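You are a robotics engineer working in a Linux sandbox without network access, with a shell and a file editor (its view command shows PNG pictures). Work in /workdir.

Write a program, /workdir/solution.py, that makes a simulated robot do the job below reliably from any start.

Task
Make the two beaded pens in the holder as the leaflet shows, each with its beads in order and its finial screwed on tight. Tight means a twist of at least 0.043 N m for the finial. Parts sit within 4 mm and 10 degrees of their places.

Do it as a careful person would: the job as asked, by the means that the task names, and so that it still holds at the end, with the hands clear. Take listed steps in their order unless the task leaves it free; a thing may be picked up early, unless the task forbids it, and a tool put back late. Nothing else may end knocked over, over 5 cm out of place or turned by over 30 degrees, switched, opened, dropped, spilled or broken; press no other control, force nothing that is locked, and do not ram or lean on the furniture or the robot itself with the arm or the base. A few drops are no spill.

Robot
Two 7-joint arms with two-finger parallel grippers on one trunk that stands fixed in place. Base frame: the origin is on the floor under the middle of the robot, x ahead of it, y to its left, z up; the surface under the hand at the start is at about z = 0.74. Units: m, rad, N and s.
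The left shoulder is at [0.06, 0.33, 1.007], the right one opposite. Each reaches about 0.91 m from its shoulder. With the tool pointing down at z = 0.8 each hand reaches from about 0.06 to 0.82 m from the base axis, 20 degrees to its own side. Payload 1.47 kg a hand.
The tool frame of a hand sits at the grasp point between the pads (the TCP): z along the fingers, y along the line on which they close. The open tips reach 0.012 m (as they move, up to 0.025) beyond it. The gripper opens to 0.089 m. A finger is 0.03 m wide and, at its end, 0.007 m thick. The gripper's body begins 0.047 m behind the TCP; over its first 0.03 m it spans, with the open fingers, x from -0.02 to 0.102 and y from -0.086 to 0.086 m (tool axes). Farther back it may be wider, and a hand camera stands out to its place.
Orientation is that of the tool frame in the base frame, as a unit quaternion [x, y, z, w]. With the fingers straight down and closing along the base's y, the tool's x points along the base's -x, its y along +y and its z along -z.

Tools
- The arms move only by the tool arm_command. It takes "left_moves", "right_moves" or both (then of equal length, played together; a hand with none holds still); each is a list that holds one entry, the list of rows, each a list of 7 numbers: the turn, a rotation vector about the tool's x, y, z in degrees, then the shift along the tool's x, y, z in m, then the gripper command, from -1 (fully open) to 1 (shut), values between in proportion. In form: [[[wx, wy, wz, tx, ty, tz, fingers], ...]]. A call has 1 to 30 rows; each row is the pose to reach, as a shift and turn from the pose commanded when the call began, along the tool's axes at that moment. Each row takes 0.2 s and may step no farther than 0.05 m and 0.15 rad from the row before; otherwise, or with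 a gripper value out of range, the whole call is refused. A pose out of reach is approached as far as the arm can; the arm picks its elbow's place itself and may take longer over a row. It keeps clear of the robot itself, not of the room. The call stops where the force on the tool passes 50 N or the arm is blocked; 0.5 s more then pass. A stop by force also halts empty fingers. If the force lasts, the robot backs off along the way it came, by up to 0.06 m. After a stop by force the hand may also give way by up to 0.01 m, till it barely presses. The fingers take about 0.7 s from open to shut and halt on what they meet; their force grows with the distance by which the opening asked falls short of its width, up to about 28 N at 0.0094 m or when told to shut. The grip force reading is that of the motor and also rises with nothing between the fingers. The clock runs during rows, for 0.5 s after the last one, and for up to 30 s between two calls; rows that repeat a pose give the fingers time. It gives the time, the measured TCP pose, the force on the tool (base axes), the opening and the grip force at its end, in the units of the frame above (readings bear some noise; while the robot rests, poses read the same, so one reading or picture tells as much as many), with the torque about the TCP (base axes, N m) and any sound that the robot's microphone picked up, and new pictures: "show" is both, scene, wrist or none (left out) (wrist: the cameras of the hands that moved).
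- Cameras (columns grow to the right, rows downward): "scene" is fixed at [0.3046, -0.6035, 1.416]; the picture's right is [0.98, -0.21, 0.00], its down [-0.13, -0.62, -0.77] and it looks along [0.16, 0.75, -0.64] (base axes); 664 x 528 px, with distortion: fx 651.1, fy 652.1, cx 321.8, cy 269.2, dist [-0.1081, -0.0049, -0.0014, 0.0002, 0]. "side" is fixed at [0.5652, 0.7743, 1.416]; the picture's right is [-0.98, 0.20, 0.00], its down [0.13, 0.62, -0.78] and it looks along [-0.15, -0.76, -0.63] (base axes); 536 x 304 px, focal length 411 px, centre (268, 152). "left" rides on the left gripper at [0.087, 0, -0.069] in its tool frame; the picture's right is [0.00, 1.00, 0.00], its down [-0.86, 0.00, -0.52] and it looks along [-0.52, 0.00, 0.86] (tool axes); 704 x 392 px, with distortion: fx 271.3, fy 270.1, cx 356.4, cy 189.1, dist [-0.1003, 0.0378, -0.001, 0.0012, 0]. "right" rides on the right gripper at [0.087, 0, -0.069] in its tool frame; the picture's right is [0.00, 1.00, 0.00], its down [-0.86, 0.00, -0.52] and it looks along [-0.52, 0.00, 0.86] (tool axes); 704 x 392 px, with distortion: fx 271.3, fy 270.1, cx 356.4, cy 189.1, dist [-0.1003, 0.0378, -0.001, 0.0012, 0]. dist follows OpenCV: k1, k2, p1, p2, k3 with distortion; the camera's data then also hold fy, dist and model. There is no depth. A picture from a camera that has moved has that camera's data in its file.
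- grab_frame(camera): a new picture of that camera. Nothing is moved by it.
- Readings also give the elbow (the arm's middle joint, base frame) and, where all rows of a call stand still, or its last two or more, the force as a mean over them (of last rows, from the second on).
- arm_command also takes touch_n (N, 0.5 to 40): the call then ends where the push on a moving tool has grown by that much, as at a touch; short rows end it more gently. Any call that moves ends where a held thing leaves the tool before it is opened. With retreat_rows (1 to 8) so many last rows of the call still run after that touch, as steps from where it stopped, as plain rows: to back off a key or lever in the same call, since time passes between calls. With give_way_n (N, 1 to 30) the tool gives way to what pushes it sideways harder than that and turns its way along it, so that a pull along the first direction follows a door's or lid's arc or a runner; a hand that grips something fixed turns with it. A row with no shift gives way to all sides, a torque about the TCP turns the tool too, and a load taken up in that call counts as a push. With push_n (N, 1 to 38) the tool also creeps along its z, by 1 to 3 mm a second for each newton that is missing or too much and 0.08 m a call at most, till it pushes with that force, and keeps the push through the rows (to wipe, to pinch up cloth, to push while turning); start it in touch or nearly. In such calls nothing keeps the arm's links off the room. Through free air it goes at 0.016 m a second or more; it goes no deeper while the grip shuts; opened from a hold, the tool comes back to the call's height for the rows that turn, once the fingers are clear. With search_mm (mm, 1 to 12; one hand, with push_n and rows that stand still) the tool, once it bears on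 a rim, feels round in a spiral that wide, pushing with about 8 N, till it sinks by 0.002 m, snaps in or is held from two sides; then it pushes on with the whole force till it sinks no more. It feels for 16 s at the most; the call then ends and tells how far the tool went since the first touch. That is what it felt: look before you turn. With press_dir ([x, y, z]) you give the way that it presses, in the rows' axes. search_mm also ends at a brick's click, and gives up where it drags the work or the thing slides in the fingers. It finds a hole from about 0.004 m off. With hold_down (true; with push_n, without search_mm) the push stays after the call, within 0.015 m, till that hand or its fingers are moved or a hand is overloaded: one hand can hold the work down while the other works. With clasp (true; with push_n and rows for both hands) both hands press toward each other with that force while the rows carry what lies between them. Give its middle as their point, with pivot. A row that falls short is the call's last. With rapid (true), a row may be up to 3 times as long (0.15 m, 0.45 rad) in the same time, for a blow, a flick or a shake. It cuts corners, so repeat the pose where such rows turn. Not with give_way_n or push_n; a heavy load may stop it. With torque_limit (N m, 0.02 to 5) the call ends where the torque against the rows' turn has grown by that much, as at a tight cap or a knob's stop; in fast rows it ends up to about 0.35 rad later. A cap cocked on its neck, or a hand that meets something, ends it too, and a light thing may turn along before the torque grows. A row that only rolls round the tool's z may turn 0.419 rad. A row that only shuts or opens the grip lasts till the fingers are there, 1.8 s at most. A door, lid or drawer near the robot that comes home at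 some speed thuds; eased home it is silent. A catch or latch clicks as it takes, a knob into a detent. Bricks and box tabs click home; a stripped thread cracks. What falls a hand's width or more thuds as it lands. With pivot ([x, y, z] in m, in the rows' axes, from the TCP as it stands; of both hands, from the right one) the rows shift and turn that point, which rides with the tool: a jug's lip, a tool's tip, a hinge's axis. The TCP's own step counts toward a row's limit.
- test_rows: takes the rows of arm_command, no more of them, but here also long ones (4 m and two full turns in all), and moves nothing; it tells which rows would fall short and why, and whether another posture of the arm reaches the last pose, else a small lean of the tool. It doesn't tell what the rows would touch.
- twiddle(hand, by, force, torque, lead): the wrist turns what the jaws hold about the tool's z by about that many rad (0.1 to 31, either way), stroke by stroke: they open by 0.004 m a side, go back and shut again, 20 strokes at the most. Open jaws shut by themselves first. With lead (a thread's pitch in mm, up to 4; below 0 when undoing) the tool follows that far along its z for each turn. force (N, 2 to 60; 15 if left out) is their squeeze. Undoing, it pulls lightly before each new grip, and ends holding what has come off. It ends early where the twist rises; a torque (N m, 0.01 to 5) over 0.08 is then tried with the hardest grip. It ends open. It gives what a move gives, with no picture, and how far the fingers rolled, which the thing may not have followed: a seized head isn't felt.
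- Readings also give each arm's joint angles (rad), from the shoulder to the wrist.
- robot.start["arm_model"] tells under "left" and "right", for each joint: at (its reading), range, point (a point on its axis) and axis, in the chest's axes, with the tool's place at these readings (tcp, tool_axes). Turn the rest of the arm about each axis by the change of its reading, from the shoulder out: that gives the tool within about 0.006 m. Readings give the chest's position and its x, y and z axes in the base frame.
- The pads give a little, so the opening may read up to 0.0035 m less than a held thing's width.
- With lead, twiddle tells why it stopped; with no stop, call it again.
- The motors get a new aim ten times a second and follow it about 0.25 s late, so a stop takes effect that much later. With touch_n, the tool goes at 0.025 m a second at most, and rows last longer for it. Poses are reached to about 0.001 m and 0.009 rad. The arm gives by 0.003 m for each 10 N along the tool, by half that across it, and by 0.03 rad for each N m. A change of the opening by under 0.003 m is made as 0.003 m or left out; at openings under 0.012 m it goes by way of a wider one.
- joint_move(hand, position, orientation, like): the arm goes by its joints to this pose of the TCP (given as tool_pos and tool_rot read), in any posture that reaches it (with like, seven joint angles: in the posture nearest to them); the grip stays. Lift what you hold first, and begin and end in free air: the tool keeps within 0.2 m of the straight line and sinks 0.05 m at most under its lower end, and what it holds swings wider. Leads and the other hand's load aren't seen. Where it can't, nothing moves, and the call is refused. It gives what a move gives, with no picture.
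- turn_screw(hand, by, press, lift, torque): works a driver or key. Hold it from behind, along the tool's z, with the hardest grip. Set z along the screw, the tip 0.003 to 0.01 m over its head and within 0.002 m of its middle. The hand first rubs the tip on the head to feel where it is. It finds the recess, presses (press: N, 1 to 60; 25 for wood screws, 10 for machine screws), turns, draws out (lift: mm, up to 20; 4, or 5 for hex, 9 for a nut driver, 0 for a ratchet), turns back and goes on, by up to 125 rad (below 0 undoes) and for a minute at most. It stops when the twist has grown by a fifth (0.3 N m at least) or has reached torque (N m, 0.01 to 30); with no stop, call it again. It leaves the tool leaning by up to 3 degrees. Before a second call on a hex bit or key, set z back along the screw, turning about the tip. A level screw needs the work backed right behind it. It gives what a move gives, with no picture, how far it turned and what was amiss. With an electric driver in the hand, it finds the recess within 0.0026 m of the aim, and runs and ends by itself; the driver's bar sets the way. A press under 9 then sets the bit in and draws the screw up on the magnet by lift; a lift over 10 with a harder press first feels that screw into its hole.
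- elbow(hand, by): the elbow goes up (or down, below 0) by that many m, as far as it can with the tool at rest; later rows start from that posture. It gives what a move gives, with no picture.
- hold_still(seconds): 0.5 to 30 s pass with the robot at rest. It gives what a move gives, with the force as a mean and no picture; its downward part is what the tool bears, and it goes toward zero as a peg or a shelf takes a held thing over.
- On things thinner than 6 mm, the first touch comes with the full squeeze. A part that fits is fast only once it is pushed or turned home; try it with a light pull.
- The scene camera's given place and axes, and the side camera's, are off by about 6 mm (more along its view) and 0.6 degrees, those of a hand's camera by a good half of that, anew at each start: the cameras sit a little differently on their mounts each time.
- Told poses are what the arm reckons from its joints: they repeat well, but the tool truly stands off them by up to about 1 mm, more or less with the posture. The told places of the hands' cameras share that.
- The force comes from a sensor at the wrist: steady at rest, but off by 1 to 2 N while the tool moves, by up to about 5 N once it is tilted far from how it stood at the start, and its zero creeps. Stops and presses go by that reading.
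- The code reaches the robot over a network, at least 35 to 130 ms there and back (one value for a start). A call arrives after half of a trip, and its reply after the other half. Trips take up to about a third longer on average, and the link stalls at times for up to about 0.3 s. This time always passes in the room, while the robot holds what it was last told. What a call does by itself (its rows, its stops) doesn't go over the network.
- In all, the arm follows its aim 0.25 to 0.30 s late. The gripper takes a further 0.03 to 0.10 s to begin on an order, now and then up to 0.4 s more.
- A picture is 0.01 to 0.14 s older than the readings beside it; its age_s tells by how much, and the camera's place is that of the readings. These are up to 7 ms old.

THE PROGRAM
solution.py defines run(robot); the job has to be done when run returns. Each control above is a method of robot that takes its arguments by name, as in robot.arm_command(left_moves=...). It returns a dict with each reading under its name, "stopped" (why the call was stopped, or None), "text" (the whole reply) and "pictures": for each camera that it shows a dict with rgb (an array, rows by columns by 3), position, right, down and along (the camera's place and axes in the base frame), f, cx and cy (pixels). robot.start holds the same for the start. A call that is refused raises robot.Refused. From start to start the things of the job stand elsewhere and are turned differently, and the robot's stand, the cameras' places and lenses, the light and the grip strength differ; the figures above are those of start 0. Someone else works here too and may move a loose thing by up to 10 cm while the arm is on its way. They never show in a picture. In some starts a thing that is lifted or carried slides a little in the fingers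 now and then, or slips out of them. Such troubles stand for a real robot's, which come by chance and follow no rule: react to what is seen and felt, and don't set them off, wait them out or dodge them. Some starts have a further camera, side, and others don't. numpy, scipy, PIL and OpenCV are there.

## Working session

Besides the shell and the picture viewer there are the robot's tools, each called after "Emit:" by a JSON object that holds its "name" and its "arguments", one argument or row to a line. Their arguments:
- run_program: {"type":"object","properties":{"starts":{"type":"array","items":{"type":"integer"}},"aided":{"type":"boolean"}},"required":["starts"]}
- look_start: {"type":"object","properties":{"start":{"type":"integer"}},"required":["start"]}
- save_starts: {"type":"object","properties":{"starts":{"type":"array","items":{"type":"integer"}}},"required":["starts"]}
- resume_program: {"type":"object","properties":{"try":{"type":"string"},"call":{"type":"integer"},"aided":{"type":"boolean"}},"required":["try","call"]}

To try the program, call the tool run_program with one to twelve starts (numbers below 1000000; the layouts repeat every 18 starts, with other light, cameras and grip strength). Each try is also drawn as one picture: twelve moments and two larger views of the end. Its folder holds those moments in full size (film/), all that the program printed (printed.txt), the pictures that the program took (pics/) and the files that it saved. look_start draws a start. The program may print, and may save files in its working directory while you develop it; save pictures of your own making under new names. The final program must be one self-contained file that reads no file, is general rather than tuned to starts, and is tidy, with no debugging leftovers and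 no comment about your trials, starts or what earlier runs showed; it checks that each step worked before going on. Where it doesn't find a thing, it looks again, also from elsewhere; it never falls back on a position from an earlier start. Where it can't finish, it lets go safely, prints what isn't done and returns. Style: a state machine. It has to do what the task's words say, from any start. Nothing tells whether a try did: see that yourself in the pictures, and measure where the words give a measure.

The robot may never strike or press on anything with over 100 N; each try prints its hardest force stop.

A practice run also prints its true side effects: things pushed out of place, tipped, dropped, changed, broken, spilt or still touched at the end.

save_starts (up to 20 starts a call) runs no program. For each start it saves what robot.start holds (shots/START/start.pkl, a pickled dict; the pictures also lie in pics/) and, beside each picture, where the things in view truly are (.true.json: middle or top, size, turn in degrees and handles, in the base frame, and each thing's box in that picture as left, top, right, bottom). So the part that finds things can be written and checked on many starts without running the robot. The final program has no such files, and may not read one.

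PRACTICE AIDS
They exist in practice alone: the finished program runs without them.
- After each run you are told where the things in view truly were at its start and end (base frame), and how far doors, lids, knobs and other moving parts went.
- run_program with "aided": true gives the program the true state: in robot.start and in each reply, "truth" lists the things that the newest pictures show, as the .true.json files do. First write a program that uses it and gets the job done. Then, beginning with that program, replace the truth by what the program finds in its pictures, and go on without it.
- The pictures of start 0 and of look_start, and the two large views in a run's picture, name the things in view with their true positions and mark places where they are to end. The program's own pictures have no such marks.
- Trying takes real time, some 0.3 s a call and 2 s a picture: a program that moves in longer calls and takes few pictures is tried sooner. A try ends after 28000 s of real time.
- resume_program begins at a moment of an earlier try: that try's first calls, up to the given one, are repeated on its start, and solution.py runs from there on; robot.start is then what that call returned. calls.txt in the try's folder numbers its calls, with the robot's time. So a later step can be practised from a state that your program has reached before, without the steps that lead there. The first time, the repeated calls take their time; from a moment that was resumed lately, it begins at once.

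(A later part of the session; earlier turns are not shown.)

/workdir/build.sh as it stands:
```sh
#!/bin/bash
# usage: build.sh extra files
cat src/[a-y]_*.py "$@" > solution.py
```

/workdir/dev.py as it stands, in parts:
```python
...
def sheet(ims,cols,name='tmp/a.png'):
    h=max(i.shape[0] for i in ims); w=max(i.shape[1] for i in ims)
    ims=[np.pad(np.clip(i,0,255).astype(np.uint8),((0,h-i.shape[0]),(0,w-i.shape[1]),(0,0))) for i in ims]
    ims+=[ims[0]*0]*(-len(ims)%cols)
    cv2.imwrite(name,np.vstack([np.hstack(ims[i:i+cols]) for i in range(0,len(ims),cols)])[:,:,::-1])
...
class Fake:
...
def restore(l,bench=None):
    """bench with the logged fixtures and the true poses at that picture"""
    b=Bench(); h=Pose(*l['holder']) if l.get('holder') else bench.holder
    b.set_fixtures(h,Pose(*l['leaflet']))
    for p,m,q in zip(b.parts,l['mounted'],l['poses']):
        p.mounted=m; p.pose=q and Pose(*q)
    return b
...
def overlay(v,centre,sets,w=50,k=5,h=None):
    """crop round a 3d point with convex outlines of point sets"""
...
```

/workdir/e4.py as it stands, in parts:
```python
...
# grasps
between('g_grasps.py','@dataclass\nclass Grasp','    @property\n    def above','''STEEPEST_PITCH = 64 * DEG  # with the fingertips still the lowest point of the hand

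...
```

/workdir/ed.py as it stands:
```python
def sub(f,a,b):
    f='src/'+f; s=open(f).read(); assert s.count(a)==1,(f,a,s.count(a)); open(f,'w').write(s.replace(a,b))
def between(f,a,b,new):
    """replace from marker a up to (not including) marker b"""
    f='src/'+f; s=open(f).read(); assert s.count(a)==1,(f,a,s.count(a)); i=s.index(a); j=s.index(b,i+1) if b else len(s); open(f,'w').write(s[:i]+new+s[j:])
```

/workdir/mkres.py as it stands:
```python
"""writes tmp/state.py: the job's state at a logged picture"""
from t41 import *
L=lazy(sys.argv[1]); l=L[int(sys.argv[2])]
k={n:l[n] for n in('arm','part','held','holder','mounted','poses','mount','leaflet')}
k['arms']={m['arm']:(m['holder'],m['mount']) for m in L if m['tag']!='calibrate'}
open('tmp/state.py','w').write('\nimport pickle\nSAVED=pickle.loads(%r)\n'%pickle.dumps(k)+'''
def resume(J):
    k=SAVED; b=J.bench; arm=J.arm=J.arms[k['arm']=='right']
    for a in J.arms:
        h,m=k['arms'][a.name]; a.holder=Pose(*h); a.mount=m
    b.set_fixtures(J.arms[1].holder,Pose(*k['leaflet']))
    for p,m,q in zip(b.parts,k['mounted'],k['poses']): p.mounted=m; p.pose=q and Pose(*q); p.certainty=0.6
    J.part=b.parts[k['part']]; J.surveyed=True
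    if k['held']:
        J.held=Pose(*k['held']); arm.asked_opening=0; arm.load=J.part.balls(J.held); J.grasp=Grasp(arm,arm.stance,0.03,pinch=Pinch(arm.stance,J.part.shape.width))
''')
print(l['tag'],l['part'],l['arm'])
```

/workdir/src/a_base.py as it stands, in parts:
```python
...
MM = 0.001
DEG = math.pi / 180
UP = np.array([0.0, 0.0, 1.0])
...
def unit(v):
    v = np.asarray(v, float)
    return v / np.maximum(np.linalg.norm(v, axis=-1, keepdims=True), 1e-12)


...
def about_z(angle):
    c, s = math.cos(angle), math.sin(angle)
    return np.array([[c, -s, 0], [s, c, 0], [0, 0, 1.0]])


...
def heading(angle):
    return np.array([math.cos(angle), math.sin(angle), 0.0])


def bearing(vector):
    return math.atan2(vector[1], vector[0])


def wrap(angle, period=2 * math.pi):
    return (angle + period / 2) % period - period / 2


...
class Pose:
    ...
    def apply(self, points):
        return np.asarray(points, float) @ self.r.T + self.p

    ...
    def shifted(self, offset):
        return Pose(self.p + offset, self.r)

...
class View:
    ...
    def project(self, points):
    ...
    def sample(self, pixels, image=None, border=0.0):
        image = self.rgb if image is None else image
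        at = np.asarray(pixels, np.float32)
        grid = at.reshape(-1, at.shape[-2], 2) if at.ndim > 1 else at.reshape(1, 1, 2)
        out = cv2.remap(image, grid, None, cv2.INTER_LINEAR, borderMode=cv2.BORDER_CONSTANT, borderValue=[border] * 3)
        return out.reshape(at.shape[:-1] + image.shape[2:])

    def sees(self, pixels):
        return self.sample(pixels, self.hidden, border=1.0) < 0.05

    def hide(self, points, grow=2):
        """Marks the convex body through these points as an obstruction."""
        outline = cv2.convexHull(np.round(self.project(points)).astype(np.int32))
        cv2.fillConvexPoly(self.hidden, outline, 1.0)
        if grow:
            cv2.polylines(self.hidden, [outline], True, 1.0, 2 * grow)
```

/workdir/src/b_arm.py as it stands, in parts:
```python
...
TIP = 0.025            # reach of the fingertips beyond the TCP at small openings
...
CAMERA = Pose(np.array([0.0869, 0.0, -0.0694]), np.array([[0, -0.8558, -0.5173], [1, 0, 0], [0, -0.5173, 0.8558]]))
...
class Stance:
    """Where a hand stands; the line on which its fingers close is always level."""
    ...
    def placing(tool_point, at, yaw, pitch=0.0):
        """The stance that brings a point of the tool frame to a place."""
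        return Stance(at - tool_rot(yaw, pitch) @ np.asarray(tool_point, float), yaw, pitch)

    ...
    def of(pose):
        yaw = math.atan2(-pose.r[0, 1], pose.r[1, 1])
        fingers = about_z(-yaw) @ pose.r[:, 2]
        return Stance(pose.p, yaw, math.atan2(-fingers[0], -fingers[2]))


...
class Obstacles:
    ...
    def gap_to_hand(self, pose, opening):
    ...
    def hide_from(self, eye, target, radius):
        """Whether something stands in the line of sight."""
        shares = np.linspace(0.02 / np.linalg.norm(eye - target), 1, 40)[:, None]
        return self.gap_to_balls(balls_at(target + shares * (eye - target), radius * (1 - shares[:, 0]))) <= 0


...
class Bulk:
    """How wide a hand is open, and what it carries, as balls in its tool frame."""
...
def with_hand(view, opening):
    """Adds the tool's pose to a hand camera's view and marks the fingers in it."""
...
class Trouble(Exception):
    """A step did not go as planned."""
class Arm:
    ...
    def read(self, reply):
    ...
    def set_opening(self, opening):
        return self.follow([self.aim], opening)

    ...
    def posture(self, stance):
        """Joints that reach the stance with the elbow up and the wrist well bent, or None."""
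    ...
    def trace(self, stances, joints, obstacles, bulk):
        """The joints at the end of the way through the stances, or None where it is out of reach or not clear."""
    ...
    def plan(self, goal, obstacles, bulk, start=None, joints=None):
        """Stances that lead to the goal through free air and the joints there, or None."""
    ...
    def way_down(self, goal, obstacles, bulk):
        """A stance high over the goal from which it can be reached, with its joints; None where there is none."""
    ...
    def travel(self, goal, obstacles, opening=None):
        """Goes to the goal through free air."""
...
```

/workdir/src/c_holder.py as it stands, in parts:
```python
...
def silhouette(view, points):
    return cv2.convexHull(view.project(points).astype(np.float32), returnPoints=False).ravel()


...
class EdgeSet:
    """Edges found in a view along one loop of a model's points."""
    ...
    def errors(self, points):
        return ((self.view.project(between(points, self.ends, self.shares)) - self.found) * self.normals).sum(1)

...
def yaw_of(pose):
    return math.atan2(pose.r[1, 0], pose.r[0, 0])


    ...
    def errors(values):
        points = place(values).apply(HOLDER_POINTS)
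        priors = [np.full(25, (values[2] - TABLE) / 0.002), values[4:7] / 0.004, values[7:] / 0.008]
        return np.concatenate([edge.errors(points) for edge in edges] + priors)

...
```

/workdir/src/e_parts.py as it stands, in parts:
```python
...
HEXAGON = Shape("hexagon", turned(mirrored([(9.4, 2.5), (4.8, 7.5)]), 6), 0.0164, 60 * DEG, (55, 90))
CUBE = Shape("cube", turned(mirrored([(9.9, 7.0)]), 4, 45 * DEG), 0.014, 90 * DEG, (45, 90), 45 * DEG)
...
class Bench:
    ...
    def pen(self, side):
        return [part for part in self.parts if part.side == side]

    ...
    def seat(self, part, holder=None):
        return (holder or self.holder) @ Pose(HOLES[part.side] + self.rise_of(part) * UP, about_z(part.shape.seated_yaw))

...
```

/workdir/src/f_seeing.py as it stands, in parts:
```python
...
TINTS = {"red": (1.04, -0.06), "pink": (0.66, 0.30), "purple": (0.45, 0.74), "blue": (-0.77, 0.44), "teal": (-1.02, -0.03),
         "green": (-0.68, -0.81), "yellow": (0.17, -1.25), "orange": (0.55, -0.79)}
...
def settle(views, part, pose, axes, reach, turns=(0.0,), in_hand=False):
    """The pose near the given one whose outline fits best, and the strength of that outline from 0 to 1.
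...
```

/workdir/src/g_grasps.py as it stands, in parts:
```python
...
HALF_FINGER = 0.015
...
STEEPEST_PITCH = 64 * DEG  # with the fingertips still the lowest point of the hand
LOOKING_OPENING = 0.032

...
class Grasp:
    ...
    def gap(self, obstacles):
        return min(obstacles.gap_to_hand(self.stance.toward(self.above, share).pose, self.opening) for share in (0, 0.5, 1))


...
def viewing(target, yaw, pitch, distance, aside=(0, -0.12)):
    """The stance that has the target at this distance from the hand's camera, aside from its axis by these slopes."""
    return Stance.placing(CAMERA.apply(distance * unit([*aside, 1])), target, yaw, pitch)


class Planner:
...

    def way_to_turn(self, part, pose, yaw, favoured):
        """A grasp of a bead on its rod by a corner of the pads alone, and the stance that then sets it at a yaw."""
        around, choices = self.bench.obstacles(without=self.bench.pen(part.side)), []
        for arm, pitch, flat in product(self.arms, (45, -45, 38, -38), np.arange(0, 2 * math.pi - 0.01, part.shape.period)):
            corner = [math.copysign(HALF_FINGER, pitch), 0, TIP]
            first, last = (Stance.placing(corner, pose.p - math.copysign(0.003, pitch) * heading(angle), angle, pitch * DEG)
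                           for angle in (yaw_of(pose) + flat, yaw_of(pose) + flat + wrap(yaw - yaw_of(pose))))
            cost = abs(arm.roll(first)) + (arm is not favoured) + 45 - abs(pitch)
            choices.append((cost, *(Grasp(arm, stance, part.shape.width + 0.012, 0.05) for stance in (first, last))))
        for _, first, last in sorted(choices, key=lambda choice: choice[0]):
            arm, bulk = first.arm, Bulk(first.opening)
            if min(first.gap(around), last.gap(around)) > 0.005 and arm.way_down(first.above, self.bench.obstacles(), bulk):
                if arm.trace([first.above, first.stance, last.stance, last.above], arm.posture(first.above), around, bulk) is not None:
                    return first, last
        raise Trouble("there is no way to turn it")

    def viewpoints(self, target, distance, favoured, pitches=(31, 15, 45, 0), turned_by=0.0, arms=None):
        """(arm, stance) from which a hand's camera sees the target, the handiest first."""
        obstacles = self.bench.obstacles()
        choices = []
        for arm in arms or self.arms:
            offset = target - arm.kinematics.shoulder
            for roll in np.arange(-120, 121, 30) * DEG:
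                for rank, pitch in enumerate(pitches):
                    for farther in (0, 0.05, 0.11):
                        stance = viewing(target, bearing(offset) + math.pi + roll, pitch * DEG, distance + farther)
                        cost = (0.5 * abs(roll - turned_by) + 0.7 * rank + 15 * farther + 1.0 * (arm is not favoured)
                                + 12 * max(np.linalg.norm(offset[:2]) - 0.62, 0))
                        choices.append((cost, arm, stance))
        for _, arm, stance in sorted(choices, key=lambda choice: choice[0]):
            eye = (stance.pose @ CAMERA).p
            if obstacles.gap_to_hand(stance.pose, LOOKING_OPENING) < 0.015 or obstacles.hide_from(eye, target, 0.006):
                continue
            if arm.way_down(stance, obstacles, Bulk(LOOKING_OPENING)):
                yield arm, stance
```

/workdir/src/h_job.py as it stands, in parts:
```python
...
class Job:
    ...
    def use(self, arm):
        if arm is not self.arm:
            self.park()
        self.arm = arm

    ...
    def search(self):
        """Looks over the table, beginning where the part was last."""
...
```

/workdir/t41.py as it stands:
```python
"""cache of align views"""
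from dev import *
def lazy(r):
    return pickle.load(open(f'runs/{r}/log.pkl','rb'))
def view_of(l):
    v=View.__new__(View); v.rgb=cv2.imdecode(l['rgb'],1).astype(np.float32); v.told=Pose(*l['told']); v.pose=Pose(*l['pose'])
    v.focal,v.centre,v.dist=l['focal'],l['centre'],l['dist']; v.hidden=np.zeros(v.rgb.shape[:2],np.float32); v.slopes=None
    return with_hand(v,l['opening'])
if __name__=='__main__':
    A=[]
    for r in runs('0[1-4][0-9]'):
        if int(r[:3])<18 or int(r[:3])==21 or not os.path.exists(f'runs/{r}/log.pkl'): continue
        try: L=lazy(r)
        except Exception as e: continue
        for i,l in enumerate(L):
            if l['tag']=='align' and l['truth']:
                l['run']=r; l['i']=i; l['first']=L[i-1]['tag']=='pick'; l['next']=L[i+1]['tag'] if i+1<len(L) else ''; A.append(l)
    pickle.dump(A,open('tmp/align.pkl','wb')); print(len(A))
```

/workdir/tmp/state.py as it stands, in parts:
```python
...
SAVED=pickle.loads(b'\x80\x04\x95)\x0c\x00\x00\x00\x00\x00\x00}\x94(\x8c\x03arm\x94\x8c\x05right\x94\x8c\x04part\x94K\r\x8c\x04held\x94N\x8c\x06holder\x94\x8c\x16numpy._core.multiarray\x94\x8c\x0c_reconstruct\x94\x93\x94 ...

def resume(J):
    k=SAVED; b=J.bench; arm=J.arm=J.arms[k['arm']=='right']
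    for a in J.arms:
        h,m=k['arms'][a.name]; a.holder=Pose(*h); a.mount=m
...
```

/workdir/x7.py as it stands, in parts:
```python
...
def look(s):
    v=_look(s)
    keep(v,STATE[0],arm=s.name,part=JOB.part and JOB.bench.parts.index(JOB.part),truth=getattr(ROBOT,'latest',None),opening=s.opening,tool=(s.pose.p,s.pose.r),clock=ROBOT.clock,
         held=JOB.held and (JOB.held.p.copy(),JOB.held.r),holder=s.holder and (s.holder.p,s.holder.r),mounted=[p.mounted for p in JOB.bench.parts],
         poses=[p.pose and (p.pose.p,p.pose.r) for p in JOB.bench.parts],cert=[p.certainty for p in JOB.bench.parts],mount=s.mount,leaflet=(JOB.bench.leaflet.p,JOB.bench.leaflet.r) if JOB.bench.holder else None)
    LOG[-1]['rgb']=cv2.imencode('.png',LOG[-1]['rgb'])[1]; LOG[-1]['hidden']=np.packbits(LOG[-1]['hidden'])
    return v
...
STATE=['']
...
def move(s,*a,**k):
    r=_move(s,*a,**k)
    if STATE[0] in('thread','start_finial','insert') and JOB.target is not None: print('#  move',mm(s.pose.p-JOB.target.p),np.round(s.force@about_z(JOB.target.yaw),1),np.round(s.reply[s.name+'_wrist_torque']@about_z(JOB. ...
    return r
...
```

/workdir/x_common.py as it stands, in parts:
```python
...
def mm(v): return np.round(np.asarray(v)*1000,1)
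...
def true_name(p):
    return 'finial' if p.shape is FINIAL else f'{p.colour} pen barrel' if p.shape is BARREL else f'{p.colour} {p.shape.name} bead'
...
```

```bash
cd /workdir && cat > e1.py <<'E'
from ed import *
between('g_grasps.py','    def way_to_turn(','    def viewpoints(','''    def way_to_turn(self, part, pose, spin, favoured):
        """Two grasps of a bead on its rod, by a corner of the pads alone, between which all or half of its spin is undone."""
        around, choices = self.bench.obstacles(without=self.bench.pen(part.side)), []
        flats = yaw_of(pose) - spin + np.arange(0, 2 * math.pi - 0.01, part.shape.period)
        for arm, flat, pitch, share in product(self.arms, flats, (45, -45, 38, -38), (1, 0.5)):
            corner, overlap = [math.copysign(HALF_FINGER, pitch), 0, TIP], math.copysign(0.003, pitch)
            ends = [Stance.placing(corner, pose.p - overlap * heading(yaw), yaw, pitch * DEG) for yaw in (flat + share * spin, flat)]
            cost = abs(arm.roll(ends[0])) + (arm is not favoured) + (45 - abs(pitch)) / 3 + 20 * (1 - share)
            choices.append((cost, *(Grasp(arm, stance, part.shape.width + 0.012, 0.05) for stance in ends)))
        for _, first, last in sorted(choices, key=lambda choice: choice[0]):
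            arm, bulk, way = first.arm, Bulk(first.opening), [first.above, first.stance, last.stance, last.above]
            if min(first.gap(around), last.gap(around)) < 0.005 or not arm.way_down(first.above, self.bench.obstacles(), bulk):
                continue
            if arm.trace(way, arm.posture(first.above), around, bulk) is not None:
                return first, last
        raise Trouble("there is no way to turn it")

    def side_views(self, side, arm):
        """Up to four stances from which the camera looks between the fingers at a pen's beads, each at another angle."""
        obstacles, target = self.bench.obstacles(), self.bench.seat(self.bench.pen(side)[3]).p
        facing, stances = bearing(target - arm.kinematics.shoulder) + math.pi, []
        for roll in range(140, -141, -20):
            stance = viewing(target, facing + arm.side * roll * DEG, -10 * DEG, 0.17, (0, 0.3))
            if len(stances) < 4 and obstacles.gap_to_hand(stance.pose, PEERING_OPENING) > 0.008:
                stances += [stance] if arm.way_down(stance, obstacles, Bulk(PEERING_OPENING)) else []
        return stances

''')
sub('g_grasps.py','LOOKING_OPENING = 0.032','LOOKING_OPENING, PEERING_OPENING = 0.032, 0.045')
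E
python e1.py; cat > x14.py <<'E'

def spins():
    o={}
    for t in ROBOT.latest:
        n=t['name']
        if 'hex' in n or 'cube' in n: o[n.split()[0]]=int(round(wrap(t['yaw']-(30 if 'hex' in n else 0),60 if 'hex' in n else 90)))
    return o
def main(J):
    resume(J); STATE[0]='x'; b=J.bench; rng=np.random.default_rng(int(abs(J.arms[0].mount[0])*1e7))
    for p in b.parts: p.mounted=True
    def views(side):
        STATE[0]='side '+side; out=[]
        arm=max(sorted(J.arms,key=lambda a:a is not J.arm),key=lambda a:len(J.planner.side_views(side,a))); J.use(arm)
        for st in J.planner.side_views(side,arm):
            arm.travel(st,b.obstacles(),PEERING_OPENING); out.append(arm.look())
        STATE[0]='x'
        return out
    def turn_by(part,V,by,gentle):
        s0=spins(); now=s0[part.colour]*DEG; seat=b.seat(part,J.arm.holder)
        pose,_=settle(V,part,Pose(seat.p,about_z(now)@seat.r),np.eye(3)[:2],0.003)
        f,l=J.planner.way_to_turn(part,pose,now,J.arm); arm=f.arm
        if by: 
            sign=np.sign(f.stance.pitch); y=l.stance.yaw+by*DEG
            l=Grasp(arm,Stance.placing([sign*HALF_FINGER,0,TIP],pose.p-sign*0.003*heading(y),y,f.stance.pitch),f.opening,0.05)
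            if arm.trace([f.above,f.stance,l.stance,l.above],arm.posture(f.above),b.obstacles(without=b.pen(part.side)),Bulk(f.opening)) is None: return
        off=arm.holder.p-J.arm.holder.p
        J.use(arm); arm.travel(f.above,b.obstacles(),f.opening)
        ok=arm.move(f.stance.shifted(off),stride=0.01,touch_n=4)
        if gentle: arm.set_opening(part.shape.width+0.004); arm.set_opening(part.shape.width-0.001)
        else: arm.set_opening(0)
        w=arm.opening
        arm.move(l.stance.shifted(off),stride=0.002); F=arm.force
        arm.set_opening(f.opening); arm.move(l.above); arm.look(); s1=spins()
        print(part.colour,'g' if gentle else 'h',by,[(s0[p.colour],s1.get(p.colour)) for p in b.pen(part.side) if p.colour in s0 and p.shape in(CUBE,HEXAGON)],mm(w),'' if ok else 'touch')
    for side in('left','right'):
        P=[p for p in b.pen(side) if p.shape in(CUBE,HEXAGON)]
        V=views(side)
        for p in P: turn_by(p,V,int(rng.choice([-22,-14,-8,8,14,22])),rng.random()<0.5)
        V=views(side)
        for p in P: turn_by(p,V,0,rng.random()<0.5)
        V=views(side)
E
python mkres.py 038_start119 -1; ./build.sh x_common.py x7.py tmp/state.py x14.py; for n in 119 123 109 122; do grep "# finish" runs/038_start$n/out.txt; done
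```

```text
side 13 right
# finish chrome finial (left pen) left 886 pic 91 call 364
# finish chrome finial (left pen) right 868 pic 84 call 336
# finish chrome finial (left pen) left 924 pic 91 call 363
# finish chrome finial (left pen) right 833 pic 83 call 324
```

Emit:
{"name": "resume_program", "arguments": {
  "try": "038_start119",
  "call": 364,
  "aided": true
}}

```text
start 119: the program ran to its end; ended at 1020 s after 90 calls; force stops 0; side effects: none; picture: runs/039_start119/film.png
truly, at the start (base frame, m): pink pen barrel middle [0.578, 0.047, 0.745], turned -58.0 degrees; red round bead middle [0.444, 0.086, 0.747], turned -144.0 degrees; white disc bead middle [0.709, -0.405, 0.744], turned 176.0 degrees; orange hexagon bead middle [0.604, 0.207, 0.747], turned 158.0 degrees; pink disc bead middle [0.549, -0.058, 0.744], turned 138.0 degrees; yellow cube bead middle [0.749, -0.204, 0.747], turned -14.0 degrees; teal pen barrel middle [0.638, -0.314, 0.745], turned 121.0 degrees; green cube bead middle [0.715, 0.048, 0.747], turned 76.0 degrees; black disc bead middle [0.56, -0.166, 0.744], turned 68.0 degrees; blue round bead middle [0.658, 0.017, 0.747], turned -35.0 degrees; teal disc bead middle [0.782, -0.342, 0.744], turned -113.0 degrees; purple hexagon bead middle [0.495, -0.145, 0.747], turned 80.0 degrees; finial middle [0.571, -0.112, 0.748], turned 90.0 degrees; finial middle [0.539, -0.212, 0.748], turned 158.0 degrees
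truly, at the end (base frame, m): pink pen barrel middle [0.624, -0.11, 0.82], turned 90.0 degrees; red round bead middle [0.624, -0.111, 0.835], turned 158.0 degrees; white disc bead middle [0.623, -0.111, 0.846], turned 158.0 degrees; orange hexagon bead middle [0.623, -0.111, 0.857], turned 90.0 degrees; pink disc bead middle [0.623, -0.111, 0.869], turned 131.0 degrees; yellow cube bead middle [0.623, -0.111, 0.88], turned 0.0 degrees; teal pen barrel middle [0.624, -0.19, 0.82], turned 90.0 degrees; green cube bead middle [0.624, -0.189, 0.835], turned 68.0 degrees; black disc bead middle [0.624, -0.189, 0.846], turned 28.0 degrees; blue round bead middle [0.624, -0.19, 0.857], turned -87.0 degrees; teal disc bead middle [0.624, -0.189, 0.868], turned -140.0 degrees; purple hexagon bead middle [0.623, -0.19, 0.879], turned 9.0 degrees; finial middle [0.623, -0.111, 0.895], turned 61.0 degrees; finial middle [0.623, -0.189, 0.895], turned -172.0 degrees; leaflet middle [0.932, -0.196, 0.873], turned -97.0 degrees
orange g -22 [(-20, -21), (-21, -23)] 16.3 |yellow g 14 [(-21, -20), (-23, 15)] 14.1 |orange h 0 [(-20, 0), (15, 35)] 16.3 |yellow h 0 [(0, 0), (35, 0)] 14.1 |green g -22 [(-4, -23), (-5, -26)] 14.1 |purple g -22 [(-23, -22), (-26, -21)] 16.3 |Traceback (most recent call last):| File "solution.py", line 2169, in run| try: (main if 'main' in globals() else Job.run)(JOB)|~~~~~~~~~~~~~~~~~~~~~~~~~~~~~~~~~~~~~~~~~~^^^^^| File "solution.py", line 2232, in main| for p in P: turn_by(p,V,0,rng.random()<0.5)| ~~~~~~~^^^^^^^^^^^^^^^^^^^^^^^^| File "solution.py", line 2213, in turn_by| f,l=J.planner.way_to_turn(part,pose,now,J.arm); arm=f.arm| ~~~~~~~~~~~~~~~~~~~~~^^^^^^^^^^^^^^^^^^^^^| File "solution.py", line 1626, in way_to_turn| raise Trouble("there is no way to turn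 it")|<run_path>.Trouble: there is no way to turn it
```

```bash
cd /workdir && sed -i 's/(45, -45, 38, -38), (1, 0.5))/(45, -45, 38, -38), (1, 0.5, 0))/; s/between which all or half of its spin is undone/between which its spin is undone as far as can be/' src/g_grasps.py && cat > t70.py <<'E'
from t41 import *
def groups(r):
    L=lazy(r); G=[]
    for i,l in enumerate(L):
        if l['tag'].startswith('side ') or l['tag']=='gauge':
            if not G or G[-1][-1]!=i-1 or L[i-1]['tag']!=l['tag'] or L[i-1]['part']!=l['part']: G.append([])
            G[-1].append(i)
    for g in G:
        l=L[g[0]]; b=restore(l); T={t['name']:t for i in g for t in L[i]['truth']}
        side=l['tag'][5:] if l['tag']!='gauge' else b.parts[l['part']].side
        V=[view_of(L[i]) for i in g]
        for p in b.pen(side):
            if p.shape in(CUBE,HEXAGON) and true_name(p) in T:
                yield V,b,p,b.seat(p,Pose(*l['holder'])),wrap(T[true_name(p)]['yaw']*DEG-(30*DEG if p.shape is HEXAGON else 0),p.shape.period),np.array(T[true_name(p)]['centre'])
if __name__=='__main__':
  ims=[]
  for r in sys.argv[1:]:
    for V,b,p,seat,sp,c in groups(r):
        pose,s=settle(V,p,seat,np.eye(3)[:2],0.003,np.arange(-p.shape.period/2,p.shape.period/2,6*DEG))
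        print(p,len(V),round(sp/DEG),round(wrap(yaw_of(pose)-yaw_of(seat),p.shape.period)/DEG,1),round(s,2),mm(pose.p-c))
        ims+=[overlay(v,pose.p,[(pose.apply(p.shape.points),(255,255,255))],44,4) for v in V]+[np.zeros((9,9,3))]*(4-len(V))
  sheet(ims,8)
E
python t70.py 039_start119
```

```text
orange hexagon (left pen) 4 -20 -22.0 0.59 [-1.2 -0.   0.3]
yellow cube (left pen) 4 -21 -21.7 0.74 [-0.3 -0.2 -0.2]
orange hexagon (left pen) 4 -20 -22.7 0.59 [-1.4  0.1  0.3]
yellow cube (left pen) 4 15 9.7 0.62 [ 0.3 -1.6 -0.2]
orange hexagon (left pen) 4 0 -0.7 0.61 [-0.8  0.4  0.3]
yellow cube (left pen) 4 0 1.7 0.59 [ 0.8 -1.9 -0.2]
green cube (right pen) 4 -4 -3.7 0.4 [-0.7  0.3 -0.2]
purple hexagon (right pen) 4 -5 -4.7 0.59 [-1.5  0.1  0.3]
green cube (right pen) 4 -22 -22.3 0.42 [-1.7 -0.5 -0.2]
purple hexagon (right pen) 4 -21 -23.3 0.55 [-1.5 -0.   0.3]
```

View /workdir/tmp/a.png

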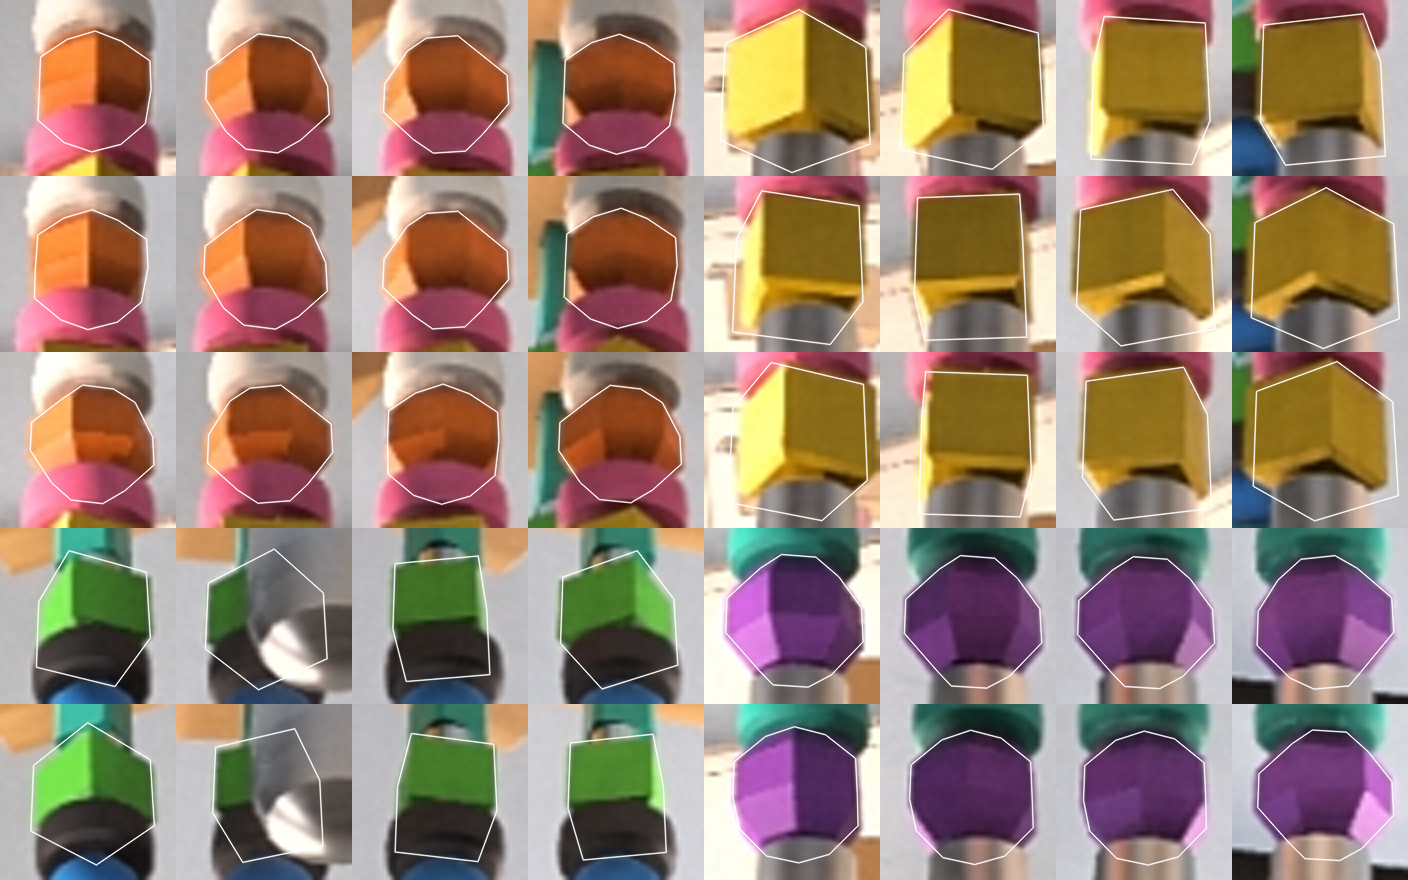

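```bash
cd /workdir && cat > e1.py <<'E'
from ed import *
between('g_grasps.py','    def side_views(','    def viewpoints(','''    def side_views(self, side, arm):
        """Up to four stances from which the camera looks between the fingers at a pen's beads, each at another angle."""
        pen = self.bench.pen(side)
        obstacles, around = self.bench.obstacles(), self.bench.obstacles(without=pen)
        target, lowest = (self.bench.seat(part).p for part in (pen[3], pen[1]))
        facing = bearing(target - arm.kinematics.shoulder) + math.pi
        stances = (viewing(target, facing + arm.side * roll * DEG, -10 * DEG, 0.17, (0, 0.3)) for roll in range(140, -141, -20))
        return list(islice((stance for stance in stances if obstacles.gap_to_hand(stance.pose, PEERING_OPENING) > 0.008
                            and not around.hide_from((stance.pose @ CAMERA).p, lowest, 0.012)
                            and arm.way_down(stance, obstacles, Bulk(PEERING_OPENING))), 4))

''')
E
python e1.py; for n in 123 109 122 117; do python mkres.py 038_start$n -1; cp tmp/state.py tmp/state$n.py; done; grep "# finish" runs/038_start117/out.txt
python - <<'E'
import re
s='import pickle\nALL=[]\n'
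for n in(123,109,122,117):
    t=open(f'/workdir/tmp/state{n}.py').read(); s+=re.search(r'SAVED=.*\n',t).group(0)+'ALL.append(SAVED)\n'
s+=t[t.index('def resume'):].replace('k=SAVED;','k=ALL[WHICH];')
open('/workdir/tmp/states.py','w').write('\n'+s)
E
echo "WHICH=0" > tmp/w.py; ./build.sh x_common.py x7.py tmp/states.py tmp/w.py x14.py
```

```text
side 13 right
side 13 left
side 13 right
side 13 left
# finish chrome finial (left pen) left 901 pic 89 call 359
```

Emit:
{"name": "resume_program", "arguments": {
  "try": "038_start123",
  "call": 336,
  "aided": true
}}

```text
start 123: the program ran to its end; ended at 1039 s after 114 calls; force stops 0; side effects: none; picture: runs/040_start123/film.png
truly, at the start (base frame, m): pink pen barrel middle [0.571, 0.22, 0.745], turned -65.0 degrees; red round bead middle [0.317, 0.1, 0.747], turned -179.0 degrees; white disc bead middle [0.432, 0.046, 0.744], turned -93.0 degrees; orange hexagon bead middle [0.672, 0.054, 0.747], turned 177.0 degrees; pink disc bead middle [0.674, -0.204, 0.744], turned -92.0 degrees; yellow cube bead middle [0.336, -0.267, 0.747], turned -108.0 degrees; teal pen barrel middle [0.355, -0.133, 0.745], turned 102.0 degrees; green cube bead middle [0.691, 0.198, 0.747], turned -146.0 degrees; black disc bead middle [0.619, -0.247, 0.744], turned 153.0 degrees; blue round bead middle [0.651, 0.257, 0.747], turned 82.0 degrees; teal disc bead middle [0.591, -0.021, 0.744], turned 129.0 degrees; purple hexagon bead middle [0.31, 0.136, 0.747], turned 25.0 degrees; finial middle [0.569, 0.104, 0.748], turned -64.0 degrees; finial middle [0.438, -0.081, 0.748], turned 119.0 degrees
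truly, at the end (base frame, m): pink pen barrel middle [0.526, 0.039, 0.82], turned 0.0 degrees; red round bead middle [0.526, 0.039, 0.835], turned -105.0 degrees; white disc bead middle [0.526, 0.039, 0.846], turned -141.0 degrees; orange hexagon bead middle [0.526, 0.038, 0.857], turned -89.0 degrees; pink disc bead middle [0.527, 0.039, 0.869], turned -104.0 degrees; yellow cube bead middle [0.527, 0.039, 0.88], turned -90.0 degrees; teal pen barrel middle [0.526, -0.041, 0.82], turned 0.0 degrees; green cube bead middle [0.526, -0.041, 0.835], turned -90.0 degrees; black disc bead middle [0.526, -0.041, 0.846], turned 137.0 degrees; blue round bead middle [0.527, -0.041, 0.857], turned 65.0 degrees; teal disc bead middle [0.527, -0.041, 0.868], turned 163.0 degrees; purple hexagon bead middle [0.527, -0.042, 0.879], turned -30.0 degrees; finial middle [0.527, -0.042, 0.895], turned 24.0 degrees; finial middle [0.526, 0.039, 0.895], turned 150.0 degrees; leaflet middle [0.849, 0.021, 0.873], turned -84.0 degrees
orange g -22 [(-4, -23), (-2, -22)] 16.5 |yellow g -8 [(-23, -24), (-22, -9)] 14.1 |orange h 0 [(-24, 1), (-9, 16)] 16.5 |yellow h 0 [(1, 1), (16, 0)] 14.1 |green g 8 [(0, 8), (-14, -5)] 14.1 |purple g 22 [(8, 10), (-5, 22)] 16.5 |green h 0 [(10, 0), (22, 13)] 14.1 |purple g 0 [(0, 0), (13, 0)] 16.5
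```

```bash
cd /workdir && echo "WHICH=1" > tmp/w.py; ./build.sh x_common.py x7.py tmp/states.py tmp/w.py x14.py
```

```text
(no output)
```

Emit:
{"name": "resume_program", "arguments": {
  "try": "038_start109",
  "call": 363,
  "aided": true
}}

```text
start 109: the program ran to its end; ended at 1115 s after 110 calls; force stops 0; side effects: none; picture: runs/041_start109/film.png
truly, at the start (base frame, m): pink pen barrel middle [0.584, 0.16, 0.745], turned -63.0 degrees; red round bead middle [0.694, -0.146, 0.747], turned -58.0 degrees; white disc bead middle [0.38, -0.005, 0.744], turned -42.0 degrees; orange hexagon bead middle [0.633, 0.052, 0.747], turned 42.0 degrees; pink disc bead middle [0.583, -0.167, 0.744], turned -121.0 degrees; yellow cube bead middle [0.476, -0.147, 0.747], turned 3.0 degrees; teal pen barrel middle [0.513, -0.246, 0.745], turned 109.0 degrees; green cube bead middle [0.469, 0.215, 0.747], turned -150.0 degrees; black disc bead middle [0.661, -0.057, 0.744], turned 127.0 degrees; blue round bead middle [0.681, 0.231, 0.747], turned 119.0 degrees; teal disc bead middle [0.617, -0.239, 0.744], turned -74.0 degrees; purple hexagon bead middle [0.464, 0.095, 0.747], turned 153.0 degrees; finial middle [0.517, 0.081, 0.748], turned -89.0 degrees; finial middle [0.585, -0.074, 0.748], turned -83.0 degrees; leaflet middle [0.828, -0.02, 0.873], turned -92.0 degrees
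truly, at the end (base frame, m): pink pen barrel middle [0.524, -0.01, 0.82], turned -90.0 degrees; red round bead middle [0.524, -0.01, 0.835], turned 113.0 degrees; white disc bead middle [0.524, -0.01, 0.846], turned -92.0 degrees; orange hexagon bead middle [0.523, -0.01, 0.857], turned 90.0 degrees; pink disc bead middle [0.523, -0.01, 0.869], turned -129.0 degrees; yellow cube bead middle [0.523, -0.01, 0.88], turned 90.0 degrees; teal pen barrel middle [0.525, -0.089, 0.82], turned 0.0 degrees; green cube bead middle [0.525, -0.09, 0.835], turned 179.0 degrees; black disc bead middle [0.524, -0.088, 0.846], turned 66.0 degrees; blue round bead middle [0.525, -0.088, 0.857], turned 114.0 degrees; teal disc bead middle [0.525, -0.088, 0.868], turned -81.0 degrees; purple hexagon bead middle [0.525, -0.089, 0.879], turned 90.0 degrees; finial middle [0.523, -0.01, 0.895], turned -152.0 degrees; finial middle [0.524, -0.089, 0.895], turned -98.0 degrees; leaflet middle [0.828, -0.02, 0.873], turned -92.0 degrees
orange h -22 [(-5, -22), (-7, -24)] 16.4 |orange g 0 [(-22, 0), (-24, -2)] 16.4 |yellow g 0 [(0, 0), (-2, 0)] 14.0 |green h -22 [(-3, -22), (-5, -22)] 14.0 |purple g -8 [(-22, -21), (-22, -8)] 16.4 |green h 0 [(-21, -1), (-8, 22)] 14.0 |purple h 0 [(-1, -1), (22, 0)] 16.4
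```

```bash
cd /workdir && echo "WHICH=2" > tmp/w.py; ./build.sh x_common.py x7.py tmp/states.py tmp/w.py x14.py
```

```text
(no output)
```

Emit:
{"name": "resume_program", "arguments": {
  "try": "038_start122",
  "call": 324,
  "aided": true
}}

```text
start 122: the program ran to its end; ended at 943 s after 73 calls; force stops 0; side effects: none; picture: runs/042_start122/film.png
truly, at the start (base frame, m): pink pen barrel middle [0.471, 0.254, 0.745], turned -91.0 degrees; red round bead middle [0.637, 0.265, 0.747], turned -83.0 degrees; white disc bead middle [0.453, 0.099, 0.744], turned -177.0 degrees; orange hexagon bead middle [0.585, -0.028, 0.747], turned 138.0 degrees; pink disc bead middle [0.336, 0.048, 0.744], turned 128.0 degrees; yellow cube bead middle [0.628, -0.029, 0.747], turned 37.0 degrees; teal pen barrel middle [0.489, -0.095, 0.745], turned 121.0 degrees; green cube bead middle [0.568, 0.231, 0.747], turned -133.0 degrees; black disc bead middle [0.622, 0.026, 0.744], turned -149.0 degrees; blue round bead middle [0.647, -0.155, 0.747], turned 78.0 degrees; teal disc bead middle [0.599, -0.147, 0.744], turned -24.0 degrees; purple hexagon bead middle [0.574, 0.314, 0.747], turned 19.0 degrees; finial middle [0.582, 0.052, 0.748], turned -151.0 degrees; finial middle [0.532, 0.173, 0.748], turned -147.0 degrees
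truly, at the end (base frame, m): pink pen barrel middle [0.524, 0.091, 0.82], turned 0.0 degrees; red round bead middle [0.524, 0.091, 0.835], turned -128.0 degrees; white disc bead middle [0.523, 0.092, 0.846], turned 155.0 degrees; orange hexagon bead middle [0.523, 0.092, 0.857], turned 90.0 degrees; pink disc bead middle [0.523, 0.092, 0.869], turned 70.0 degrees; yellow cube bead middle [0.523, 0.092, 0.88], turned 0.0 degrees; teal pen barrel middle [0.525, 0.01, 0.82], turned -2.0 degrees; green cube bead middle [0.526, 0.009, 0.835], turned -178.0 degrees; black disc bead middle [0.526, 0.01, 0.846], turned -120.0 degrees; blue round bead middle [0.526, 0.009, 0.857], turned 50.0 degrees; teal disc bead middle [0.526, 0.009, 0.868], turned -36.0 degrees; purple hexagon bead middle [0.526, 0.01, 0.879], turned 16.0 degrees; finial middle [0.523, 0.092, 0.895], turned 27.0 degrees; finial middle [0.526, 0.01, 0.895], turned -89.0 degrees; leaflet middle [0.811, 0.062, 0.873], turned -84.0 degrees
orange h 8 [(-1, 8), (0, 9)] 16.4 |yellow g 8 [(8, 8), (9, 8)] 14.0 |orange h 0 [(8, 0), (8, 0)] 16.4 |yellow g 0 [(0, 0), (0, 0)] 14.0 |purple g -14 [(2, 2), (3, -14)] 16.4 |Traceback (most recent call last):| File "solution.py", line 2170, in run| try: (main if 'main' in globals() else Job.run)(JOB)|~~~~~~~~~~~~~~~~~~~~~~~~~~~~~~~~~~~~~~~~~~^^^^^| File "solution.py", line 2240, in main| V=views(side)| File "solution.py", line 2216, in views| arm.travel(st,b.obstacles(),PEERING_OPENING); out.append(arm.look())| ~~~~~~~~~~^^^^^^^^^^^^^^^^^^^^^^^^^^^^^^^^^^| File "solution.py", line 517, in travel| raise Trouble(f"there is no clear way for the {self.name} hand")|<run_path>.Trouble: there is no clear way for the right hand
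```

```bash
cd /workdir && tail -22 runs/042_start122/out.txt | cut -c1-150 | head -12; cat > t71.py <<'E'
from t41 import *
L=lazy('042_start122'); l=L[-1]; b=restore(l); R=Fake(14); arms=[Arm(R,'left'),Arm(R,'right')]; a=arms[l['arm']=='right']; P=Planner(b,arms)
st=Stance.of(Pose(*l['tool'])); print(l['tag'],l['arm'],mm(st.p),st.yaw/DEG,st.pitch/DEG,b.obstacles().gap_to_hand(st.pose,0.045),a.posture(st),a.way_down(st,b.obstacles(),Bulk(0.045)))
for s in P.side_views('right',a): print(mm(s.p),s.yaw/DEG,a.plan(s,b.obstacles(),Bulk(0.045),st,a.posture(st)) is not None)
E
python t71.py; python t70.py 040_start123 041_start109 042_start122
```

```text
orange h 8 [(-1, 8), (0, 9)] 16.4 
yellow g 8 [(8, 8), (9, 8)] 14.0 
orange h 0 [(8, 0), (8, 0)] 16.4 
yellow g 0 [(0, 0), (0, 0)] 14.0 
   [joint_move] [ 0.86  0.3  -0.03  1.6  -0.13  1.12 -2.3 ]
purple g -14 [(2, 2), (3, -14)] 16.4 
Traceback (most recent call last):
  File "solution.py", line 2170, in run
    try: (main if 'main' in globals() else Job.run)(JOB)
         ~~~~~~~~~~~~~~~~~~~~~~~~~~~~~~~~~~~~~~~~~~^^^^^
  File "solution.py", line 2240, in main
    V=views(side)
x right [483.4 -33.  921. ] -133.8097969071162 44.70060034090933 0.03391402713837602 None None
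[478.1  13.7 893.6] 356.26563607814944 False
[481.9  29.3 893.6] 336.26563607814944 False
[561.7  38.1 893.6] 216.26563607814944 False
[568.8  23.7 893.6] 196.26563607814944 False
orange hexagon (left pen) 4 -4 -2.7 0.62 [ 0.1 -0.5  0.6]
yellow cube (left pen) 4 -2 -2.3 0.6 [ 0.8 -1.   0.1]
orange hexagon (left pen) 4 -24 -26.0 0.64 [ 0.5 -1.4  0.6]
yellow cube (left pen) 4 -9 -9.7 0.61 [ 0.8 -1.   0.1]
orange hexagon (left pen) 4 1 -0.7 0.63 [ 0.3 -0.7  0.6]
yellow cube (left pen) 4 0 2.3 0.61 [ 0.4 -0.8  0.1]
green cube (right pen) 4 0 0.3 0.5 [ 0.1 -1.5  0.1]
purple hexagon (right pen) 4 -14 -8.0 0.56 [ 0.9 -1.   0.6]
green cube (right pen) 4 10 7.7 0.48 [-0.5 -1.3  0.1]
purple hexagon (right pen) 4 22 22.0 0.56 [ 0.1 -0.7  0.6]
green cube (right pen) 4 0 0.3 0.49 [ 0.3 -2.   0.1]
purple hexagon (right pen) 4 0 -2.0 0.55 [-0.3 -1.2  0.6]
orange hexagon (left pen) 4 -5 -8.0 0.61 [-0.5 -0.7  0.2]
yellow cube (left pen) 4 -7 -7.0 0.59 [-0.4 -0.5 -0.3]
orange hexagon (left pen) 4 -22 -19.3 0.61 [-0.5 -0.5  0.2]
yellow cube (left pen) 4 -24 -25.0 0.61 [-0.4 -0.7 -0.3]
orange hexagon (left pen) 4 0 4.7 0.61 [-0.6  0.2  0.2]
yellow cube (left pen) 4 0 -3.7 0.58 [-0.8  0.5 -0.3]
green cube (right pen) 4 -3 -1.7 0.54 [ 0.5 -0.1 -0.3]
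purple hexagon (right pen) 4 -5 0.7 0.61 [-0.6 -0.9  0.2]
green cube (right pen) 4 -21 -17.0 0.52 [-0.5 -0.6 -0.2]
purple hexagon (right pen) 4 -8 -10.7 0.52 [-1.4  0.1  0.3]
green cube (right pen) 4 -1 -1.0 0.51 [-0.7 -0.2 -0.2]
purple hexagon (right pen) 4 0 -2.7 0.52 [-1.9  0.   0.3]
orange hexagon (left pen) 4 -1 0.0 0.61 [-0.4  1.6 -0.1]
yellow cube (left pen) 4 0 0.3 0.78 [ 0.7  0.2 -0.6]
orange hexagon (left pen) 4 8 4.7 0.6 [-0.5  1.4 -0.1]
yellow cube (left pen) 4 8 9.0 0.8 [ 0.5  0.6 -0.6]
orange hexagon (left pen) 4 0 0.0 0.6 [-0.7  1.2 -0.1]
yellow cube (left pen) 4 0 1.0 0.78 [ 0.2  0.9 -0.6]
green cube (right pen) 4 2 2.3 0.49 [-0.1  0.1 -0.6]
purple hexagon (right pen) 4 3 0.7 0.72 [-0.2  0.4 -0.1]
```

```bash
cd /workdir && cat > t72.py <<'E'
from t70 import *
def hue_axis(colour):
    a,b=TINTS[colour]; d=np.exp(0.5*np.array([a,0,b])); return unit(d-d.mean())
def refine(V,b,p,pose,mode):
    pen=b.pen(p.side); seat=b.seat(p)
    for v in V:
        with_hand(v,0.045)
        for q in pen[pen.index(p)+1:]: v.hide(b.seat(q).shifted(pose.p-seat.p).apply(q.shape.points),1)
    n=len(V); x=np.zeros(2+2*n)
    def pts(x,i):
        v=V[i]; return Pose(pose.p+v.pose.r[:,:2]@x[2+2*i:4+2*i]*MM,about_z(x[0]*DEG)@pose.r).apply(p.shape.points)
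    if mode==0: F=[(v.rgb@hue_axis(p.colour)).astype(np.float32) for v in V]
    elif mode==1: F=[(100*np.log(v.rgb+12)@hue_axis(p.colour)).astype(np.float32) for v in V]
    def err(x): return np.concatenate([e.errors(pts(x,i))-x[1] for i,e in enumerate(E)]+[x[2:]*0.3])
    for reach in(3,2,2):
        E=[EdgeSet(v,pts(x,i),silhouette(v,pts(x,i)),F[i],reach,1.0) for i,v in enumerate(V)]
        x=least_squares(err,x,loss='soft_l1',f_scale=0.3,max_nfev=15).x
    return x[0]*DEG,x[1]
def creases(V,b,p,pose):
    """score over spin of brightness steps along the creases"""
    sh=p.shape; n=round(2*math.pi/sh.period); out=[]
    prof=[(9.4,z) for z in(-2,-1,0,1,2)]+[(8.5,3.5),(7.6,4.5),(6.7,5.5)] if sh is HEXAGON else [(9.6,z) for z in np.linspace(-5,5,8)]
    A=np.arange(-60,61)*DEG*0.25; ph=0 if sh is HEXAGON else 45*DEG
    S=np.zeros(len(A))
    for v in V:
        g=cv2.GaussianBlur(np.log(v.rgb.max(2)+10),(0,0),0.7)
        for k in range(n):
            ang=yaw_of(pose)+ph+k*sh.period
            if heading(ang)@unit((v.pose.p-pose.p)*[1,1,0])<0.6: continue
            def at(d):
                P=np.array([[pose.p+heading(ang+a+d)*r*MM+UP*z*MM for r,z in prof] for a in A]); px=v.project(P); return v.sample(px,g),v.sees(px)
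            (l,sl),(r,sr)=at(-0.08),at(0.08)
            S+=(np.abs(l-r)*(sl&sr)).sum(1)
    return A[S.argmax()]
if __name__=='__main__':
  R={}
  for r in sys.argv[1:]:
    for V,b,p,seat,sp,c in groups(r):
        pose,s=settle(V,p,seat,np.eye(3)[:2],0.003,np.arange(-p.shape.period/2,p.shape.period/2,6*DEG))
        e0=wrap(yaw_of(pose)-yaw_of(seat)-sp,p.shape.period); row=[e0/DEG]
        for m in(0,1):
            d,off=refine(V,b,p,pose,m); row+=[(e0+d)/DEG]
        row+=[(e0+creases(V,b,p,pose))/DEG,off]
        R.setdefault(p.colour,[]).append(row)
  np.set_printoptions(precision=1,suppress=True,linewidth=200)
  for k,v in R.items(): v=np.array(v); print(k); print(v.T); print('rms',np.sqrt((v**2).mean(0)))
E
timeout 500 python t72.py 039_start119 040_start123 041_start109 042_start122
```

```text
orange
[[-2.  -2.7 -0.7  1.3 -2.  -1.7 -3.   2.7  4.7  1.  -3.3  0. ]
 [ 0.1  0.4 -1.2  0.8  1.5 -0.9  0.8 -0.8  1.6  0.7  0.   0.9]
 [-3.  -0.7 -0.5 -0.4 -0.6 -1.7  1.5  1.   1.3 -1.7 -0.7 -2.3]
 [-2.   0.6 -1.2 -0.4 -1.5 -1.2  0.7  2.7  3.4 -0.5  0.4 -0.5]
 [ 0.3  0.3  0.3  0.4  0.3  0.3  0.4  0.3  0.2  0.3  0.3  0.4]]
rms [2.4 0.9 1.5 1.6 0.3]
yellow
[[ -2.7  -4.   -1.7 -12.3  -7.3  -9.  -13.3   1.  -14.3  20.3  13.7   0.3]
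 [ -0.1  -0.6  -0.7  -0.   -0.1   1.1  -1.7   0.5  -1.4   0.2   0.4  -0. ]
 [  3.6  -6.4   1.1   0.5  -2.8   0.9  -1.9   0.3  -1.6   0.8  -0.4   0.5]
 [ -3.2  -5.   -6.4  -2.6  -1.6  -3.5  -1.3  -1.  -16.3   5.3   4.4  -9.2]
 [  0.4   0.2   0.6   0.6   0.9   0.8   0.7   0.6   0.7   0.6   0.5   0.5]]
rms [10.4  0.8  2.4  6.4  0.6]
green
[[ 0.3 -0.3  0.3 -2.3  0.3  1.3  4.   0.   0.3]
 [ 0.3  0.8 -0.2 -0.5 -0.1  0.   0.4 -0.4 -0.4]
 [-0.5 -1.1 -0.2  0.  -0.7 -1.4  1.  -0.6 -2.1]
 [ 0.3 -1.1 -0.2 -2.6 -0.7 -0.4  3.   2.  -2.9]
 [ 0.6  0.7  0.4  0.5  0.4  0.   0.5  0.5  0.5]]
rms [1.6 0.4 1.  1.8 0.5]
purple
[[  3.    3.7   1.3 -11.3 -18.    0.3  16.7  -8.    1.7]
 [ -4.4  -5.5   1.    2.8   0.6   2.6  -1.9  -0.3  -2.1]
 [ -4.4  -7.2   0.4   2.7   0.    2.9  -2.7  -0.7  -3.6]
 [-11.2   7.7   0.6   1.4  -3.    5.1   7.2  -2.2   4.7]
 [ -0.5  -0.4  -0.2  -0.1  -0.4  -0.4  -0.5  -0.3   0. ]]
rms [9.6 2.9 3.5 5.8 0.4]
```

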